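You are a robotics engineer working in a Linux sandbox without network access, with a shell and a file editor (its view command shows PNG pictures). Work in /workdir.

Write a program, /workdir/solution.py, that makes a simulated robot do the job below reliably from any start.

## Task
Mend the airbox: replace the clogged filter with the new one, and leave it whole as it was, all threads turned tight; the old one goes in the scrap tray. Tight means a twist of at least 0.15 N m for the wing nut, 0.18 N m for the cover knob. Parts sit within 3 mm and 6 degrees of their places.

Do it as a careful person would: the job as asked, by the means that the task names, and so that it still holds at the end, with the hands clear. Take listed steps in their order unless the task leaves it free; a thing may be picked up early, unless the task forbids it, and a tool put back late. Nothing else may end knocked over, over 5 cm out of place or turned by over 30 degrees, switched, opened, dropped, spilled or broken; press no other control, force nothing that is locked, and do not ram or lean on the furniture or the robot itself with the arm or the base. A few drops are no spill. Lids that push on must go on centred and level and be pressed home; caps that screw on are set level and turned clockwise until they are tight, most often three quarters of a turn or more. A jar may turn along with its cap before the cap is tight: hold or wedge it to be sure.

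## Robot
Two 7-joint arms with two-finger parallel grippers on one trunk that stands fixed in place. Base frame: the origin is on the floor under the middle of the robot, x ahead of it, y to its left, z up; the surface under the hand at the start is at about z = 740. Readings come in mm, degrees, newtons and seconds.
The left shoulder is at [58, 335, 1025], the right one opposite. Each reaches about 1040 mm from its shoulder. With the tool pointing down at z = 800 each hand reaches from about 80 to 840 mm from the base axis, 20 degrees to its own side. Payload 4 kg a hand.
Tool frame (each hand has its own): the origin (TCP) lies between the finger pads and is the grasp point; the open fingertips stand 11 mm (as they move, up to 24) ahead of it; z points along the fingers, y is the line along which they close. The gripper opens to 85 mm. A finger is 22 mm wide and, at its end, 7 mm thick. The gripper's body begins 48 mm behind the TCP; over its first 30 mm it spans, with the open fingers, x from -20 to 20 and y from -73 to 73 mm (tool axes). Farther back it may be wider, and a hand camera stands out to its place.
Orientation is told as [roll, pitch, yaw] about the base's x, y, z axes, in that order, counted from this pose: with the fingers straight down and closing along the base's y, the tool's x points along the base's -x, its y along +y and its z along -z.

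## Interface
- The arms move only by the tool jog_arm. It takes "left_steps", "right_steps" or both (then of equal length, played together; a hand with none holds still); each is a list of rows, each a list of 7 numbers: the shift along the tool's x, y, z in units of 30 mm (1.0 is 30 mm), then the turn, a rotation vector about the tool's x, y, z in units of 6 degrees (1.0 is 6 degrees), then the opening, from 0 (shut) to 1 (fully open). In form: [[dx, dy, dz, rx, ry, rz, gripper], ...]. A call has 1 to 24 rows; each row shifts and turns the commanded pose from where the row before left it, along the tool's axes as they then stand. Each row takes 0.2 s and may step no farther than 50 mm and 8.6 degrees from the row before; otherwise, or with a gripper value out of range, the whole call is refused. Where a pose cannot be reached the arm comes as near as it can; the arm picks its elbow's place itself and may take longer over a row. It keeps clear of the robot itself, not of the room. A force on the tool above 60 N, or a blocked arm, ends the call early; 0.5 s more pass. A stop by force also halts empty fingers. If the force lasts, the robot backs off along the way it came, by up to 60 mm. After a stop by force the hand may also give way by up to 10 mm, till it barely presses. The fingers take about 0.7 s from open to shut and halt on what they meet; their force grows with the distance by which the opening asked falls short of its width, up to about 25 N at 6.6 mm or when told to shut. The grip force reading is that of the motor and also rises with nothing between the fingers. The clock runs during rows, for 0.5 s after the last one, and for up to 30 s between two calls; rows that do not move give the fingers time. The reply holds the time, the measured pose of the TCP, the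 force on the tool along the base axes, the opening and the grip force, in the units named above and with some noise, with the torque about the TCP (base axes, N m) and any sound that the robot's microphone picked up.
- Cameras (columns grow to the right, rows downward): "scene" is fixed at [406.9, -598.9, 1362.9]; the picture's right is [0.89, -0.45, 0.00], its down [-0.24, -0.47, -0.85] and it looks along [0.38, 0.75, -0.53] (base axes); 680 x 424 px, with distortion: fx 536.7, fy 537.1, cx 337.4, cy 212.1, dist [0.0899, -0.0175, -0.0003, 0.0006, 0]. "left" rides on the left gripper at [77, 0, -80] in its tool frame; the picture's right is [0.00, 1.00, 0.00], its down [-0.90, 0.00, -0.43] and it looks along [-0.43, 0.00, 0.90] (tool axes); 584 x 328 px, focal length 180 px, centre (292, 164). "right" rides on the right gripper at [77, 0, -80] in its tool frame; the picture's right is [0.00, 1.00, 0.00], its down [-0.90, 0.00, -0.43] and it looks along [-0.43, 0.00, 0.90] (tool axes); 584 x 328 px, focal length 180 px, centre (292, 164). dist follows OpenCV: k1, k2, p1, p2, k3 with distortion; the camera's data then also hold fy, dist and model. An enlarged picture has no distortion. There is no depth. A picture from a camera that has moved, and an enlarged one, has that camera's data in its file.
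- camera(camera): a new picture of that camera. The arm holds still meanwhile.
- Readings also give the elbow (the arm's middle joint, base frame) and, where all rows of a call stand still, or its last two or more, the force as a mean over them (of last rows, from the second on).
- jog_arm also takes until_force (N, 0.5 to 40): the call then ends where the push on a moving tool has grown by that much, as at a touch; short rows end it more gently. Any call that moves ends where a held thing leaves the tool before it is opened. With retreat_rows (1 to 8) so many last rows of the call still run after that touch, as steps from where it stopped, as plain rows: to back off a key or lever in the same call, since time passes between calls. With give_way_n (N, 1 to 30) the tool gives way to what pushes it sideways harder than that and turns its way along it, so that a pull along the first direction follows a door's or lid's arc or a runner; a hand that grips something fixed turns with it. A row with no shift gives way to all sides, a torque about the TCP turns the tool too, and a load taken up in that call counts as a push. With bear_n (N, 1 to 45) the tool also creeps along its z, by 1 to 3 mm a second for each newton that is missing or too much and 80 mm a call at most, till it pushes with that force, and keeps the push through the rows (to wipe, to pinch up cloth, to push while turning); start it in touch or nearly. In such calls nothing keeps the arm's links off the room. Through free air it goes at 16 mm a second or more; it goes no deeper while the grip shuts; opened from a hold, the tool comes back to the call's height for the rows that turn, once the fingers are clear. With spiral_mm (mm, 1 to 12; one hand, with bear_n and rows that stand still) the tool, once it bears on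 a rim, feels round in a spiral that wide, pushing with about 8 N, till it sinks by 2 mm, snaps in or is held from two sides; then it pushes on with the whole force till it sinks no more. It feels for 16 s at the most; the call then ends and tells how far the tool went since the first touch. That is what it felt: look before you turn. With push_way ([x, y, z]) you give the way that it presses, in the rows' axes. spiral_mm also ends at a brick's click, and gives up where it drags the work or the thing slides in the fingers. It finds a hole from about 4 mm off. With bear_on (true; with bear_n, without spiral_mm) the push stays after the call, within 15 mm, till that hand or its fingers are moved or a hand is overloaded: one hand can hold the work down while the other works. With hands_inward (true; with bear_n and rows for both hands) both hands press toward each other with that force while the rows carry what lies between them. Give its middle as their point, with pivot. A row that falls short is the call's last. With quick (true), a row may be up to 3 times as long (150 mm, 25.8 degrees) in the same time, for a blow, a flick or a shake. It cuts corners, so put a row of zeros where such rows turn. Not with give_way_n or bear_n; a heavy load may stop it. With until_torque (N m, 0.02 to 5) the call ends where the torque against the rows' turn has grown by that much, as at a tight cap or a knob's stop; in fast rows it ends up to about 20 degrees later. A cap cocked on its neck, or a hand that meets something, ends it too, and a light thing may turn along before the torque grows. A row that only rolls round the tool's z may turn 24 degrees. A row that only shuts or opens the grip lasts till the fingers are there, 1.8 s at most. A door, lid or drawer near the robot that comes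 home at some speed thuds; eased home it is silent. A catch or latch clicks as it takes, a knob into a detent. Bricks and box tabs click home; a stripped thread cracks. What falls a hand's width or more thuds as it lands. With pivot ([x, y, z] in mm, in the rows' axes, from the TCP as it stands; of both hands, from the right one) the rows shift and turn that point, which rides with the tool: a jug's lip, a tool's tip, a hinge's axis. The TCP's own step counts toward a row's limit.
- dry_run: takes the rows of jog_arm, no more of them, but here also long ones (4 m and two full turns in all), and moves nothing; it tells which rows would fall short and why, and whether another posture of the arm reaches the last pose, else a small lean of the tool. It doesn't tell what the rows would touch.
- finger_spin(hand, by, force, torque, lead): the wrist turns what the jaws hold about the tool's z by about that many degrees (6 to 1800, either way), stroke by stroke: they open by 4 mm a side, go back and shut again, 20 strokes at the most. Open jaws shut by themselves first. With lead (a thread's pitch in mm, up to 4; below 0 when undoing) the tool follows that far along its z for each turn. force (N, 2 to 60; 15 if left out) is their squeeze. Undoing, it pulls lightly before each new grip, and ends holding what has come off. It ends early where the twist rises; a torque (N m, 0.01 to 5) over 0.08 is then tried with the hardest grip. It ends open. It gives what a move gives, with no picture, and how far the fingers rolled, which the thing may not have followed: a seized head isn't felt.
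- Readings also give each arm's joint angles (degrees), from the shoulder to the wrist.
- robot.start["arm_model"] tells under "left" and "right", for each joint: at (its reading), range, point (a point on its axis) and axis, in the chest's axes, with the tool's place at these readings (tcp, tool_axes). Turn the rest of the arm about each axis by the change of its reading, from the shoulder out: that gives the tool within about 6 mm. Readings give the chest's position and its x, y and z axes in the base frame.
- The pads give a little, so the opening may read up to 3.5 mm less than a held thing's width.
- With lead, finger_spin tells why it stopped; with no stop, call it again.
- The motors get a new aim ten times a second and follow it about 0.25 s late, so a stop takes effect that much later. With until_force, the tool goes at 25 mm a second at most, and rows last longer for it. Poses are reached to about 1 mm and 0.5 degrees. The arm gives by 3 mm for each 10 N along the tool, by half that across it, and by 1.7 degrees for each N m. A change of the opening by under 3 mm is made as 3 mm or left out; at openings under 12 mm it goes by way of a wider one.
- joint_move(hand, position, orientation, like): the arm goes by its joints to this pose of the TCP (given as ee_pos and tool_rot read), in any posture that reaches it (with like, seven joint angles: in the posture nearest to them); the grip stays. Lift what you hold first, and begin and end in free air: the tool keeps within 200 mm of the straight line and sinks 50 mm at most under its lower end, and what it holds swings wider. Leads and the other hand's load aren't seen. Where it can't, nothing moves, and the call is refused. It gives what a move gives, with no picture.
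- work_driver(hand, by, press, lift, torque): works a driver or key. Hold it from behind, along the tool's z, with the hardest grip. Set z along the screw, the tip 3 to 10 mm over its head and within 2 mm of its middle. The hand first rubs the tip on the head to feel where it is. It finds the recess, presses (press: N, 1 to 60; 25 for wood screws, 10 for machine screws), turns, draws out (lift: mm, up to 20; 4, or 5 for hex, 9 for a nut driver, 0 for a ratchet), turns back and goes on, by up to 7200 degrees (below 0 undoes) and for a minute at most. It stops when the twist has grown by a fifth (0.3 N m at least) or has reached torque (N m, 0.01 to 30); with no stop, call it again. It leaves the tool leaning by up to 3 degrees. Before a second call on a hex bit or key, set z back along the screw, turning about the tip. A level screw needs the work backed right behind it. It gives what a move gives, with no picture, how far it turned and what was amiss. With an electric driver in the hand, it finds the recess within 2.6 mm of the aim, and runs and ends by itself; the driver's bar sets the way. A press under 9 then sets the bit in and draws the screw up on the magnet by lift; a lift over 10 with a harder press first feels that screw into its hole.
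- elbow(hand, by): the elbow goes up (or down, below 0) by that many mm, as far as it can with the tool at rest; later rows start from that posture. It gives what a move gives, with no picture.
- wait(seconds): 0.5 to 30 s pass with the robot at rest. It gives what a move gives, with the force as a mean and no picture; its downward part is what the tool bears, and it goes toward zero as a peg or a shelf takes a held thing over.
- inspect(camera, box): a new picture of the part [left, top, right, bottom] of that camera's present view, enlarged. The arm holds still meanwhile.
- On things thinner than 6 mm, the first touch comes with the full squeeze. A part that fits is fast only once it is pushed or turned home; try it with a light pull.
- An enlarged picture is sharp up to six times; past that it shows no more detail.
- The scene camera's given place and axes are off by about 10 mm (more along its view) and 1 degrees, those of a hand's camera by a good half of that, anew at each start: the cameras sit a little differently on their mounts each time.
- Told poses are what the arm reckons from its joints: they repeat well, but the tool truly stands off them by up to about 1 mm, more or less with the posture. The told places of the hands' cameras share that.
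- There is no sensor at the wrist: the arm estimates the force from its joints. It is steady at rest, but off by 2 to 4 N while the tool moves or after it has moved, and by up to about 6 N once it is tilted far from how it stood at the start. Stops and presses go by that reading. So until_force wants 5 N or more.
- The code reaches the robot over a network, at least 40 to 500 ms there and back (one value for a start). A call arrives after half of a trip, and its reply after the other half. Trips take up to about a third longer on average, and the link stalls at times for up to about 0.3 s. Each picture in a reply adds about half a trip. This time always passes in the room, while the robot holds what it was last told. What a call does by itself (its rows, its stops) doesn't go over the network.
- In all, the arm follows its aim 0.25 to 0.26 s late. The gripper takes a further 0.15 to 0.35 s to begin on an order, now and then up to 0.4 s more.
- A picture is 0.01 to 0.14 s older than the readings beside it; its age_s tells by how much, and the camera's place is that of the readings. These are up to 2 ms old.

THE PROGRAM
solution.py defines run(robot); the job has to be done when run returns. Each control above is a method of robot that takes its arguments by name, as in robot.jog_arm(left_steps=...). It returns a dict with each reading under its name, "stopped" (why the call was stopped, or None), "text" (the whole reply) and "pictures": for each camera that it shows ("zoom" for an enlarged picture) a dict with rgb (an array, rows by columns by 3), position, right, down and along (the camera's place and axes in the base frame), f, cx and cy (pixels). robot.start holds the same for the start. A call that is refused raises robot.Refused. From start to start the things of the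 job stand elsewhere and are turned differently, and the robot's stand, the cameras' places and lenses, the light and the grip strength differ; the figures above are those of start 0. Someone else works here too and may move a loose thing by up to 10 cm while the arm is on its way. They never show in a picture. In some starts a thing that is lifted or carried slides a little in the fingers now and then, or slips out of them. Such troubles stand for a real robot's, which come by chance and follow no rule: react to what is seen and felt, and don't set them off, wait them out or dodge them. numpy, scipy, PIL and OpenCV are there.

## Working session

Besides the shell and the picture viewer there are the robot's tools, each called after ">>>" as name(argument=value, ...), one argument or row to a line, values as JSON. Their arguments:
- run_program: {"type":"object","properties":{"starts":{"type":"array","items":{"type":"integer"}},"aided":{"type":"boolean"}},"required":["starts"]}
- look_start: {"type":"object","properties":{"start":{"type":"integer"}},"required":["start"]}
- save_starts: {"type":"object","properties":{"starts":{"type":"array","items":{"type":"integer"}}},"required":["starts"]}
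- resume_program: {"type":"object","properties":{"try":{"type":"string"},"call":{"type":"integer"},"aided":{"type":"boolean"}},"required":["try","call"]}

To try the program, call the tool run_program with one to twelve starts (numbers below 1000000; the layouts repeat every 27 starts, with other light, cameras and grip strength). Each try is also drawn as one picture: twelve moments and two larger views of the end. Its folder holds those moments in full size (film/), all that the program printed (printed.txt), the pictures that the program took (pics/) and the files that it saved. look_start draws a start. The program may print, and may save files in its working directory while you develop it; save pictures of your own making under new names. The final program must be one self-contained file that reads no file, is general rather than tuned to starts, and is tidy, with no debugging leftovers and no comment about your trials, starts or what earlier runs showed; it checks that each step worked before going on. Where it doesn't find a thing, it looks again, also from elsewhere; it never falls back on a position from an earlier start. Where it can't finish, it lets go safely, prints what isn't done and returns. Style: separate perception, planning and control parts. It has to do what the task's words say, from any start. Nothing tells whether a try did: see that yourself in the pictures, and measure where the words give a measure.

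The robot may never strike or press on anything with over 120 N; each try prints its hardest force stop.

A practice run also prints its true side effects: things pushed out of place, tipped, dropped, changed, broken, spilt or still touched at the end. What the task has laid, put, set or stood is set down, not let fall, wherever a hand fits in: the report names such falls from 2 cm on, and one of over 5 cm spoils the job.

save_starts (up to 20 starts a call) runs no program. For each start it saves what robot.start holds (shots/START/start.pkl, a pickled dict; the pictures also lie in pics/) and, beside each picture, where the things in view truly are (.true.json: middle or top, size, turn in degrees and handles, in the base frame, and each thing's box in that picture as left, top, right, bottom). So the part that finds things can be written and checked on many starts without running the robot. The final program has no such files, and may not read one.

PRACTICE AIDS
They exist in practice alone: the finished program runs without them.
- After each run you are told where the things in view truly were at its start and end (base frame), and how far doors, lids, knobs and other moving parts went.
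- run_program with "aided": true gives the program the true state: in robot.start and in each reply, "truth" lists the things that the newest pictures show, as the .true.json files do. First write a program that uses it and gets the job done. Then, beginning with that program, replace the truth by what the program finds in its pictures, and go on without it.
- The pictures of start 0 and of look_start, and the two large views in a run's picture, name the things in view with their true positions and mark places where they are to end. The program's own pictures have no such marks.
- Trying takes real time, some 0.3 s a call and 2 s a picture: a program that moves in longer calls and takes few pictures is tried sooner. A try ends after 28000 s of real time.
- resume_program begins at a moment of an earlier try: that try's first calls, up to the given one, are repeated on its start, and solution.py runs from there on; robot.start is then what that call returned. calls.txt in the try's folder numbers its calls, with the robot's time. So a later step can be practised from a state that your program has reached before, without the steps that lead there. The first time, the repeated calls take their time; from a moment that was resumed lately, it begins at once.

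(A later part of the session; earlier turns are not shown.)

View /tmp/a.png

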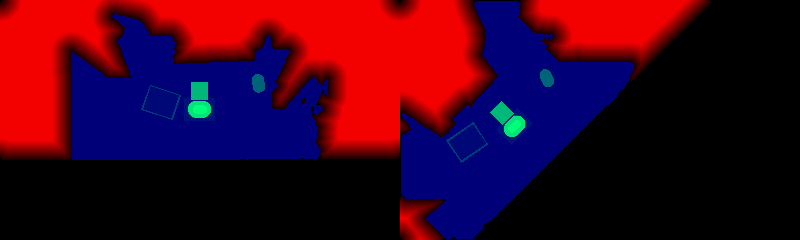

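```bash
cd /workdir/dev && wc -l p*.py && cat p0_geometry.py p1_parts.py
```

```text
  154 p0_geometry.py
  143 p1_parts.py
  343 p2_perception.py
  320 p3_planning.py
  203 p4_control.py
  611 p5_job.py
 1774 total
"""Mend the airbox: replace its clogged filter and put it together again.

From the bottom up the stud carries the filter, the sealing plate, the wing nut, the cover and the knob.  The hand
nearest to the airbox does all the work on the stud; the other one passes the filters where that hand can't reach.

Lengths are in mm, angles in degrees.  A pose is a 4 x 4 matrix in the base frame.  A part's frame has its origin in
the middle of its underside, x along its length and z up.  A hand's frame has its origin at the TCP and is the tool
frame turned half round its y: z points up the fingers, so that a hand and the part it holds have the same axes.
"""
import itertools
import math
from dataclasses import dataclass
from functools import cached_property

import cv2
import numpy as np
from scipy import ndimage
from scipy.spatial import ConvexHull
from scipy.spatial.transform import Rotation


class Trouble(Exception):
    """A step did not work, and the job can't go on."""


class Mishap(Trouble):
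    """A part was missed, has slipped or is not where it should be; it has to be looked for and taken again."""

    def __init__(self, part, what):
        super().__init__(f'the {part.name} {what}')
        self.part = part


# ======================================================================================================================
# Geometry
# ======================================================================================================================

def wrap(angle, period=360.0):
    return (angle + period / 2) % period - period / 2


def heading(angle):
    return np.array([math.cos(math.radians(angle)), math.sin(math.radians(angle))])


def bearing(vector):
    return math.degrees(math.atan2(vector[1], vector[0]))


def length(vector):
    return float(np.linalg.norm(vector))


def turn(vector):
    return Rotation.from_rotvec(vector, degrees=True).as_matrix()


def frame(position, rotation):
    pose = np.eye(4)
    pose[:3, :3], pose[:3, 3] = rotation, position
    return pose


def level_pose(xy, z, yaw):
    return frame([xy[0], xy[1], z], turn([0, 0, yaw]))


def nudge(step):
    """The pose change for a shift and a rotation vector, given as six numbers."""
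    return frame(step[:3], turn(step[3:]))


def steps_of(change):
    """The six numbers that nudge takes for this pose change."""
    return np.concatenate([change[:3, 3], Rotation.from_matrix(change[:3, :3]).as_rotvec(degrees=True)])


def moved(pose, dx=0.0, dy=0.0, dz=0.0):
    return frame(pose[:3, 3] + [dx, dy, dz], pose[:3, :3])


def at_height(pose, z):
    return moved(pose, dz=z - pose[2, 3])


def apply(pose, points):
    return np.asarray(points) @ pose[:3, :3].T + pose[:3, 3]


def inverse(pose):
    return frame(-pose[:3, :3].T @ pose[:3, 3], pose[:3, :3].T)


def xy_of(pose):
    return pose[:2, 3]


def yaw_of(pose):
    return bearing([pose[0, 0] + pose[1, 1], pose[1, 0] - pose[0, 1]])


def tilt_of(pose):
    return math.degrees(math.acos(min(1.0, max(-1.0, pose[2, 2]))))


def stadium(long, wide, count=16):
    """The outline of an oval with straight sides; a circle where it is as long as wide."""
    arc = np.array([heading(a) for a in np.linspace(-90, 90, count + 1)]) * wide / 2 + [(long - wide) / 2, 0]
    return np.vstack([arc, -arc])


def rectangle(x0, x1, y0, y1):
    return np.array([[x0, y0], [x1, y0], [x1, y1], [x0, y1]], float)


def lifted(outline, z):
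    return np.column_stack([outline, np.full(len(outline), float(z))])


def prism(outline, z0, z1):
    return np.vstack([lifted(outline, z0), lifted(outline, z1)])


def along_line(line, spacing):
    """Evenly spaced points on a closed line, and its direction at each of them."""
    sides = np.roll(line, -1, axis=0) - line
    sizes = np.linalg.norm(sides, axis=1)
    ends = np.cumsum(sizes)
    marks = np.arange(spacing / 2, ends[-1], spacing)
    index = np.searchsorted(ends, marks)
    tangents = sides[index] / sizes[index, None]
    return line[index] + tangents * (marks - ends[index] + sizes[index])[:, None], tangents


def planes_of(corners):
    """The half spaces (n . p + d <= 0) of the convex hull of some corners."""
    return np.unique(ConvexHull(corners).equations.round(5), axis=0)


def depth_in(planes, points):
    """How far inside a convex solid each point lies; below zero for those outside."""
    return -(points @ planes[:, :3].T + planes[:, 3]).max(axis=1)


def hidden_by(planes, points, eye):
    """Which points have this convex solid between them and the eye."""
    start = points @ planes[:, :3].T + planes[:, 3] + 0.25
    slope = (eye - points) @ planes[:, :3].T
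    crossing = -start / np.where(np.abs(slope) < 1e-9, 1e-9, slope)
    enter = np.where(slope < 0, crossing, 0.0).max(axis=1)
    leave = np.where(slope >= 0, crossing, 1.0).min(axis=1)
    return np.maximum(enter, 0.0) < np.minimum(leave, 1.0)


# ======================================================================================================================
# The things of the job
# ======================================================================================================================

TABLE = 740.0
STUD_TOP = 138.0            # over the table
TRAY_FLOOR = 4.0
FULL_OPENING = 85.0


@dataclass(eq=False)
class Part:
    name: str
    solids: list            # convex pieces, each given by the corners of two like faces
    lines: list = ()        # closed lines that show as edges in a picture, the rim of its top first
    colour: str = None      # what it looks like; bare metal mirrors whatever is around
    period: float = 180.0   # the turn after which it looks the same; 0 for a round one
    rests: tuple = (0,)     # the tilts about its length at which it can lie on a level
    seat: float = 0.0       # its underside over the table, when it is home on the stud
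    width: float = 0.0      # between the pads
    opening: float = 0.0    # of the jaws, to come and go
    grip: float = 0.0       # the TCP over its underside
    pinches: list = ()      # ways to hold it however it lies: the point between the pads, and the span to one of them
    ledges: tuple = ()      # heights of its underside at which it can catch on its way down the stud
    pitch: float = 0.0      # of its thread
    stroke: float = 0.0     # how far one grip turns it

    def __post_init__(self):
        self.corners = np.vstack(self.solids)
        self.height = self.corners[:, 2].max()
        self.radius = np.linalg.norm(self.corners[:, :2], axis=1).max()
        self.middle = np.array([0, 0, self.height / 2])
        self.planes = [planes_of(solid) for solid in self.solids]
        self.spacing = self.radius / 18
        self.samples = [along_line(line, self.spacing) for line in self.lines]

    def edges_from(self, eye):
        """Points on its lines and on the outlines of its sides as seen from here, and the way along each."""
        samples = list(self.samples)
        for near, far in (np.split(solid, 2) for solid in self.solids):
            deep = length(far[0] - near[0])
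            axis, rays = (far[0] - near[0]) / deep, near - eye
            sideways = np.cross(axis, rays.mean(axis=0))
            angles = np.arctan2(rays @ sideways, rays @ np.cross(sideways, axis))
            marks = np.arange(self.spacing / 2, deep, self.spacing)[:, None]
            samples += [(near[i] + marks * axis, 0 * marks + axis) for i in (angles.argmin(), angles.argmax())]
        return (np.vstack(column) for column in zip(*samples))

    def planes_at(self, pose):
        return [planes @ inverse(pose) for planes in self.planes]

    def place_at(self, pose):
        """Where its middle is, seen from above."""
        return apply(pose, self.middle)[:2]

    def foot_at(self, pose):
        return apply(pose, self.corners)[:, 2].min()

    def laid(self, rotation, xy, z):
        """Its pose when it is turned like this, with its middle over a place and its lowest point at z."""
        pose = frame([0, 0, 0], rotation)
        return moved(pose, *(xy - self.place_at(pose)), z - self.foot_at(pose))


def circle(radius, z):
    return lifted(stadium(2 * radius, 2 * radius), z)


def knob_outline():
    angles = np.arange(0, 360, 2.5)
    off_lobe = np.radians(wrap(angles, 60))
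    lobe = 13.5 * np.cos(off_lobe) + np.sqrt(np.maximum(4.78 ** 2 - (13.5 * np.sin(off_lobe)) ** 2, 0))
    return np.array([heading(a) for a in angles]) * np.maximum(lobe, 14.3)[:, None]


def knob_solids():
    lobes = [apply(level_pose([0, 0], 0, angle), prism(stadium(36.4, 9.4), 4.5, 20)) for angle in (0, 60, 120)]
    return [prism(stadium(28.4, 28.4), 4.5, 20), prism(stadium(22, 22), 0, 5), *lobes]


def wing_face(end, y):
    profile = [(6.2, 10), (10.4, 17), (15.8, 18), (18.9, 15.7), (18.9, 8), (9.2, 1.2), (6.2, 1.2)]
    return np.array([(end * x, y, z) for x, z in profile])


def across(z, width, angles):
    """Pinches across a part's axis."""
    return [([0, 0, z], [*(heading(angle) * width / 2), 0]) for angle in angles]


def filter_part(name, colour):
    outline = stadium(88, 54)
    lines = [lifted(outline, z) for z in (50, 44, 6, 0)] + [circle(12.5, z) for z in (50, 0)]
    return Part(name, [prism(outline, 0, 50)], lines, colour, rests=(0, 90), seat=30, width=54, opening=66, grip=65,
                pinches=across(46, 54, [90]) + [([0, y, 25], [0, 0, 25]) for y in (-21, 21)], ledges=(34,))


def tray_solids():
    walls = [rectangle(x, x + 3, -65, 65) for x in (-80, 77)] + [rectangle(-80, 80, y, y + 3) for y in (-65, 62)]
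    return [prism(rectangle(-80, 80, -65, 65), 0, TRAY_FLOOR), *(prism(wall, 0, 30) for wall in walls)]


NEW_FILTER = filter_part('new filter', 'red')
OLD_FILTER = filter_part('clogged filter', 'rust')
PLATE = Part('sealing plate', [prism(stadium(42, 42), 0, 10)],
             [circle(radius, z) for radius in (21, 4.5) for z in (10, 0)], period=0, rests=(0, 90),
             seat=80, width=42, opening=60, grip=25, pinches=across(5, 42, range(0, 180, 15)), ledges=(STUD_TOP, 101))
NUT = Part('wing nut', [prism(stadium(16.7, 16.7), 0, 10)]
           + [np.vstack([wing_face(end, -1.75), wing_face(end, 1.75)]) for end in (-1, 1)],
           [circle(radius, z) for radius in (8.3, 4.2) for z in (10, 0)]
           + [wing_face(end, y) for end in (-1, 1) for y in (-1.75, 1.75)], rests=(0, 90, 130),
           seat=90, width=17, opening=50, grip=26, pinches=across(5, 17, [90]) + across(12, 38, [0]),
           ledges=(STUD_TOP, 101), pitch=1.25, stroke=180)
COVER = Part('cover', [prism(stadium(112, 78), 0, 84), prism(stadium(66, 38), 80, 98)],
             [lifted(stadium(112, 78), 84), lifted(stadium(66, 38), 98), lifted(stadium(112, 78), 0)], 'olive',
             rests=(0, 90, 145, 180), seat=30, width=38, opening=56, grip=108,
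             pinches=across(92, 38, [90]) + across(92, 66, [0]) + across(8, 78, [90]), ledges=(54, 34))
KNOB = Part('cover knob', knob_solids(), [lifted(knob_outline(), z) for z in (20, 4.5)] + [circle(11, 0)], 'black',
            period=60, rests=(0, 90, 180), seat=128, width=33, opening=52, grip=26,
            pinches=across(12, 33, (30, 90, 150)) + across(12, 36.4, (0, 60, 120)),
            ledges=(STUD_TOP,), pitch=1.0, stroke=240)
TRAY = Part('scrap tray', tray_solids(), [lifted(rectangle(-80, 80, -65, 65), z) for z in (30, 0)], 'red')
BASE = Part('airbox', [prism(rectangle(-74, 74, -54, 54), 0, 10), prism(stadium(114, 82), 0, 34),
                       prism(rectangle(-40, 40, 50, 134), 0, 92), prism(stadium(8.5, 8.5), 0, STUD_TOP)])
STACK = (KNOB, COVER, NUT, PLATE)


def fingertip(opening):
    """The z of the fingers' ends in the hand's frame."""
    return -24.5 + 13.0 * (opening / FULL_OPENING) ** 3


def finger_solids(opening):
    """The fingers and the gripper's body in the hand's frame, a little oversize."""
    tip = fingertip(opening)
    solids = [prism(rectangle(-22, 22, -75, 75), 42, 110)]
    for side in (-1, 1):
        inner, outer, link = side * opening / 2, side * (opening / 2 + 14), side * (opening / 2 + 38)
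        solids.append(prism(rectangle(-11.5, 11.5, inner, outer), tip + 2, tip + 50))
        solids.append(prism(rectangle(-18, 18, inner + 3 * side, link), tip + 38, tip + 60))
    return solids
```

```bash
cd /workdir/dev && cat p2_perception.py
```

```text
# ======================================================================================================================
# Perception
# ======================================================================================================================

# Bounds on log(red / green), log(green / blue) and log(brightness), less those of the table top.
COLOURS = {'wood': ((-0.08, 0.30), (-0.14, 0.28), (-1.10, 0.60)),
           'red': ((0.34, 2.00), (-0.60, 0.25), (-1.50, 0.50)),
           'rust': ((-0.02, 0.45), (-0.40, -0.03), (-2.20, 0.00)),
           'olive': ((-0.35, -0.08), (-0.14, 0.25), (-1.00, 0.40)),
           'black': ((-0.35, 0.15), (-0.60, -0.10), (-3.00, -0.25)),
           'rubber': ((-0.35, -0.02), (-0.60, -0.15), (-3.00, -0.65))}
SURE = 0.55                 # the share of a part's edges that has to show for it to count as seen

# How far a part is likely to be from where it is expected: shifts along, and turns about, its x, y and z.
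STANDING = np.array([50, 50, 0.02, 0.01, 0.01, 90])
ANY_HEIGHT = np.array([50, 50, 10, 0.01, 0.01, 90])
LOOSE = np.array([10, 10, 10, 15, 15, 15])
HELD = np.array([1.5, 0.1, 0.5, 0.05, 0.7, 0.3])
CAMERA_ERROR = np.array([4, 4, 8, 0.7, 0.7, 0.7])
CAMERA_MOUNT = frame([-76.9, 0, 80.2], turn([0, -25.5, 0]) @ [[0, 1, 0], [1, 0, 0], [0, 0, -1]])


def tints_of(rgb):
    logs = np.log(cv2.blur(rgb.astype(np.float32), (2, 2)) + 8)
    return np.dstack([logs[..., 0] - logs[..., 1], logs[..., 1] - logs[..., 2], logs.mean(axis=2)])


def table_tint(rgb):
    """The tint of the table top in a wide picture; it stands in for a white balance."""
    tints = tints_of(rgb).reshape(-1, 3)
    warm = tints[(tints[:, 0] > 0.08) & (tints[:, 1] > 0.18) & (tints[:, 2] > 4.0)]
    return np.median(warm if len(warm) else tints, axis=0)


def camera_pose(picture):
    left, _, right = np.linalg.svd(np.column_stack([picture['right'], picture['down'], picture['along']]))
    return frame(picture['position'], left @ right)


def pixels_at(image, places):
    places = places.astype(np.float32)
    return cv2.remap(image, places[..., 0], places[..., 1], cv2.INTER_LINEAR, borderMode=cv2.BORDER_REPLICATE)


class View:
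    """A picture from a hand's camera, with the poses of that camera and of its hand."""

    def __init__(self, picture, error, table, opening):
        self.rgb, self.focal = np.asarray(picture['rgb']), picture['f']
        self.centre = np.array([picture['cx'], picture['cy']]) - 0.5
        self.told = camera_pose(picture)
        self.camera = self.told @ error
        self.hand = self.told @ inverse(CAMERA_MOUNT)
        self.table = table
        self.fingers = [planes_of(apply(self.hand, solid)) for solid in finger_solids(opening)]
        self.directions = {}

    @cached_property
    def logs(self):
        return np.log(self.rgb.astype(np.float32) + 15)

    @cached_property
    def smooth(self):
        return cv2.GaussianBlur(self.logs, (0, 0), 0.8)

    @cached_property
    def grain(self):
        return float(np.median(np.linalg.norm(np.diff(self.smooth, axis=1), axis=2)))

    @cached_property
    def tints(self):
        return tints_of(self.rgb) - self.table

    def project(self, points, camera=None):
        local = apply(inverse(self.camera if camera is None else camera), points)
        return local[..., :2] / np.maximum(local[..., 2:], 1.0) * self.focal + self.centre

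    def scale(self, point):
        """Pixels for each mm at this point."""
        return self.focal / max(apply(inverse(self.camera), point)[2], 20.0)

    def shows(self, points, solids=()):
        """Which points lie in the picture, hidden neither by the fingers nor by these solids."""
        places = self.project(points)
        shown = ((places > 3) & (places < np.array(self.rgb.shape[1::-1]) - 4)).all(axis=1)
        for planes in (*self.fingers, *solids):
            shown[shown] = ~hidden_by(planes, points[shown], self.camera[:3, 3])
        return shown

    def has_colour(self, points, colour):
        low, high = np.array(COLOURS[colour]).T
        places = np.clip(self.project(points).round(), 0, np.array(self.rgb.shape[1::-1]) - 1).astype(int)
        tints = self.tints[places[..., 1], places[..., 0]]
        return ((tints > low) & (tints < high)).all(axis=-1)

    def edge_directions(self, blur):
        """For each pixel, cosine and sine of twice the angle across its edge; near zero where there is none."""
        if blur not in self.directions:
            image = cv2.GaussianBlur(self.logs, (0, 0), blur)
            dy, dx = np.gradient(image, axis=(0, 1))
            xx, yy, xy = (dx * dx).sum(axis=2), (dy * dy).sum(axis=2), (dx * dy).sum(axis=2)
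            strength = xx + yy + 4 * np.median(xx + yy) + (0.025 / blur) ** 2
            self.directions[blur] = np.dstack([(xx - yy) / strength, 2 * xy / strength]).astype(np.float32)
        return self.directions[blur]


@dataclass
class Sighting:
    """A part's pose in a view, and the edges in the picture that bear it out."""
    view: View
    part: Part
    pose: np.ndarray
    points: np.ndarray      # on the part's edges, in its own frame
    pixels: np.ndarray      # where they were found
    across: np.ndarray      # the way across each edge in the picture
    share: float            # of the edges that should show, how many lie where they should

    def misses(self, pose, camera=None):
        return ((self.view.project(apply(pose, self.points), camera) - self.pixels) * self.across).sum(axis=1)


def edges_in_view(view, part, pose, others):
    """The part's edge points that show at this pose, where they show, and the ways along and across them.

    There are none if too much of the part is hidden to tell it by.
    """
    eye = apply(inverse(pose), view.camera[:3, 3])
    points, tangents = part.edges_from(eye)
    shown = ~np.any([hidden_by(planes, points, eye) for planes in part.planes], axis=0)
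    facing = shown.sum()
    shown[shown] = view.shows(apply(pose, points[shown]), others)
    shown &= shown.sum() > 0.5 * facing
    places = view.project(apply(pose, points[shown]))
    along = view.project(apply(pose, points[shown] + 0.3 * tangents[shown])) - places
    along /= np.maximum(np.linalg.norm(along, axis=1, keepdims=True), 1e-9)
    return points[shown], places, along, along[:, ::-1] * [-1, 1]


def balanced(scores, across):
    """The mean score of the edges that run the main way or of those that cross them, whichever is less."""
    weights = (across @ np.linalg.eigh(across.T @ across)[1]) ** 2
    return (scores @ weights / (weights.sum(axis=0) + 2)).min(axis=-1)


def match_edges(view, part, pose, others, reach):
    """Look across each of the part's edges, so many pixels either way, for an edge in the picture."""
    points, places, along, across = edges_in_view(view, part, pose, others)
    if not len(points):
        return Sighting(view, part, pose, points, places, across, 0.0)
    offsets = np.arange(-reach - 2, reach + 2.01, 0.5)
    lines = places[:, None] + offsets[None, :, None] * across[:, None]
    strips = [pixels_at(view.smooth, lines + shift * along[:, None]) for shift in (-1.5, 0, 1.5)]
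    profile = sum(strips) / 3
    slope = np.linalg.norm(profile[:, 2:] - profile[:, :-2], axis=2)
    sideways = np.linalg.norm(strips[2] - strips[0], axis=2)[:, 1:-1] / 3
    offsets = offsets[1:-1]
    peaks = (slope == ndimage.maximum_filter1d(slope, 7, axis=1)) & (np.abs(offsets) <= reach)
    peaks &= (slope > max(0.02, 2.0 * view.grain)) & (sideways < 0.6 * slope)
    merit = peaks * np.sqrt(slope) * np.exp(-(offsets / reach) ** 2)
    found = np.flatnonzero(merit.max(axis=1) > 0)
    best = merit[found].argmax(axis=1)
    before, top, after = (slope[found, best + step] for step in (-1, 0, 1))
    offset = offsets[best] + 0.25 * (before - after) / (before - 2 * top + after - 1e-9)
    tolerance = max(1.0, 0.02 * part.radius * view.scale(pose[:3, 3]))
    hits = np.isin(np.arange(len(points)), found[np.abs(offset) < tolerance])
    return Sighting(view, part, pose, points[found], places[found] + offset[:, None] * across[found], across[found],
                    float(balanced(hits, across)))


def solve(misses, start, spreads, noise, worth):
    """Robust least squares: the values, most likely within their spreads of zero, that make the misses small.

    The misses along an edge share their errors, so all of them together count for no more than their worth.
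    """
    values = np.array(start, float)
    for _ in range(6):
        now = misses(values)
        slopes = np.column_stack([(misses(values + step) - now) / 1e-3 for step in 1e-3 * np.eye(len(values))])
        weights = worth / len(now) / (1 + (now / noise) ** 2)
        doubts = 1 / (spreads ** 2 + values ** 2 / 3)
        normal = slopes.T @ (slopes * weights[:, None]) + np.diag(doubts)
        values -= np.linalg.solve(normal, slopes.T @ (weights * now) + doubts * values)
    return values


def search_step(view, part, pose):
    return max(part.radius / 20, 1.2 / view.scale(pose[:3, 3]))


def fit(view, part, guess, start, spreads, others=()):
    """Draw the part's edges onto those of the picture, from a start that is nearly right."""
    scale = view.scale(start[:3, 3])
    step = search_step(view, part, start) * scale
    worth = 12 / max(0.5, 0.12 * scale) ** 2
    values = steps_of(inverse(guess) @ start)
    for reach in (2.5 * step, 1.6 * step, step, 0.6 * step, 0):
        reach = max(round(reach), 2)
        sighting = match_edges(view, part, guess @ nudge(values), others, reach)
        if len(sighting.points) < 12:
            return sighting
        values = solve(lambda v: sighting.misses(guess @ nudge(v)), values, spreads, max(0.5, reach / 5), worth)
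    return match_edges(view, part, guess @ nudge(values), others, 2)


def placements(view, part, poses, radius, others, stride=1):
    """Slide the part's outline over the picture from each of these poses; gives (merit, pose) of each best place."""
    step = stride * search_step(view, part, poses[0])
    marks = np.arange(-(radius // step), radius // step + 1) * step
    shifts = np.array([(x, y, 0.0) for x in marks for y in marks if math.hypot(x, y) <= radius])
    directions = view.edge_directions(max(1, round(0.6 * step * view.scale(poses[0][:3, 3]))))
    found = []
    for pose in poses:
        points, _, _, across = edges_in_view(view, part, pose, others)
        if not len(points):
            continue
        points, across = points[::2], across[::2]
        wanted = np.column_stack([across[:, 0] ** 2 - across[:, 1] ** 2, 2 * across[:, 0] * across[:, 1]])
        seen = pixels_at(directions, view.project(apply(pose, points)[None] + shifts[:, None]))
        merit = balanced((seen * wanted).sum(axis=2), across)
        found.append((merit.max(), moved(pose, *shifts[merit.argmax()])))
    return found


def best_apart(found, count, apart):
    """The best few of some (merit, pose), no two of them within this distance and 15 degrees."""
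    kept = []
    for merit, pose in sorted(found, key=lambda item: -item[0]):
        changes = [steps_of(inverse(other) @ pose) for _, other in kept]
        if all(length(change[:3]) > apart or (apart < 10 and length(change[3:]) > 15) for change in changes):
            kept.append((merit, pose))
        if len(kept) == count:
            break
    return kept


def colour_share(view, part, pose, others=()):
    """How much of the part, near the rims of its top and its underside, has the part's colour."""
    if part.colour is None:
        return 1.0
    rim = along_line(part.lines[0], 4)[0]
    points = apply(pose, np.vstack([rim * share for share in ([0.8, 0.8, 1], [1, 1, 0.94], [0.8, 0.8, 0])]))
    shown = view.shows(points, [*part.planes_at(pose), *others])
    return float(view.has_colour(points[shown], part.colour).mean()) if shown.any() else 0.0


def upside_down(part, pose, views):
    """Whether a part whose two ends have the same shape is better told the other way up.

    Either end of a filter may be its top; the underside of the plate is its rubber.
    """
    if part is not PLATE:
        return part in (NEW_FILTER, OLD_FILTER) and tilt_of(pose) > 90
    votes = 0.0
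    for view in views:
        for z, sign in ((0, -1), (part.height, 1)):
            points = apply(pose, circle(13, z))
            points = points[view.shows(points, part.planes_at(pose))]
            votes += sign * (view.has_colour(points, 'rubber') - 0.5).sum()
    return votes > 0


def fits_near(view, part, guess, radius, spreads, others, within):
    """The likeliest poses of the part near the guess, the best first."""
    within = min(within, part.period / 2)
    found = []
    for dz in (0, -7, 7) if spreads[2] > 0.3 else (0,):
        poses = [moved(guess, dz=dz) @ nudge([0, 0, 0, 0, 0, angle]) for angle in np.arange(-within, within + 0.1, 6.0)]
        found += best_apart(placements(view, part, poses, radius, others), 2, 3.0)
    sightings = [fit(view, part, guess, start, spreads, others) for _, start in found]
    return sorted(sightings, key=lambda sighting: -sighting.share)


def believable(sighting, others):
    return sighting.share >= SURE and colour_share(sighting.view, sighting.part, sighting.pose, others) > 0.25


def locate(view, part, guess, radius, spreads, others=(), within=90.0):
    """The part near the guess in a close view, or None."""
    sightings = fits_near(view, part, guess, radius, spreads, others, within)
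    return sightings[0] if sightings and believable(sightings[0], others) else None


def attitudes(part, tilts):
    """The ways in which the part can lie at these tilts, 12 degrees apart."""
    return [turn([0, 0, yaw]) @ turn([tilt, 0, 0])
            for tilt in tilts for yaw in np.arange(0, 360 if tilt % 180 else part.period or 1, 12)]


def likely_spots(view, part, spots, others):
    """Those spots near which something with sharp edges, and of the part's colour, shows."""
    patch = np.vstack([circle(share * part.radius, part.height / 2)[::2] for share in (0.3, 0.6, 0.9, 1.2)])
    spots = spots[view.shows(spots + part.middle * 2, others)]
    if not len(spots):
        return spots
    points = spots[:, None] + patch
    likely = np.linalg.norm(pixels_at(view.edge_directions(1), view.project(points)), axis=2).max(axis=1) > 0.5
    if part.colour:
        likely &= view.has_colour(points, part.colour).mean(axis=1) > 0.08
    return spots[likely]


def candidates(view, part, spots, tilts, others):
    """How the part may lie near any of these spots, each a point on a level, as (merit, pose)."""
    found, rotations = [], attitudes(part, tilts)
    for spot in likely_spots(view, part, spots, others):
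        poses = [part.laid(rotation, spot[:2], spot[2]) for rotation in rotations]
        found += best_apart(placements(view, part, poses, part.radius / 2 + 10, others, 2), 2, 3.0)
    return [(merit * min(1.0, 2 * colour_share(view, part, pose, others)), pose)
            for merit, pose in best_apart(found, 60, 3.0)]


def rocked(view, part, pose, others):
    """Tip and turn a candidate in small steps for as long as it fits the picture better."""
    turns = [np.zeros(3), *(8 * np.eye(3)), *(-8 * np.eye(3))]
    best = (-1.0, pose)
    for _ in range(6):
        place, foot = part.place_at(best[1]), part.foot_at(best[1])
        poses = [part.laid(turn(vector) @ best[1][:3, :3], place, foot) for vector in turns]
        better = max([best, *placements(view, part, poses, part.radius / 5, others)], key=lambda item: item[0])
        if better[0] < best[0] + 0.003:
            break
        best = better
    return best[1]


def reconcile(sightings, poses, spreads, camera_spreads):
    """From several sightings of parts that stood still: the camera's error, their poses, and the usual miss."""
    parts = list(poses)

    def placed(values, part):
        return poses[part] @ nudge(values[6 + 6 * parts.index(part):][:6])

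    def misses(values):
        error = nudge(values[:6])
        return np.concatenate([s.misses(placed(values, s.part), s.view.camera @ error) for s in sightings])

    spreads = np.concatenate([camera_spreads, *[spreads] * len(parts)])
    values = np.zeros(len(spreads))
    for noise in (20, 4, 1, 0.6):
        values = solve(misses, values, spreads, noise, 100 * len(sightings))
    return nudge(values[:6]), {part: placed(values, part) for part in parts}, float(np.median(np.abs(misses(values))))
```

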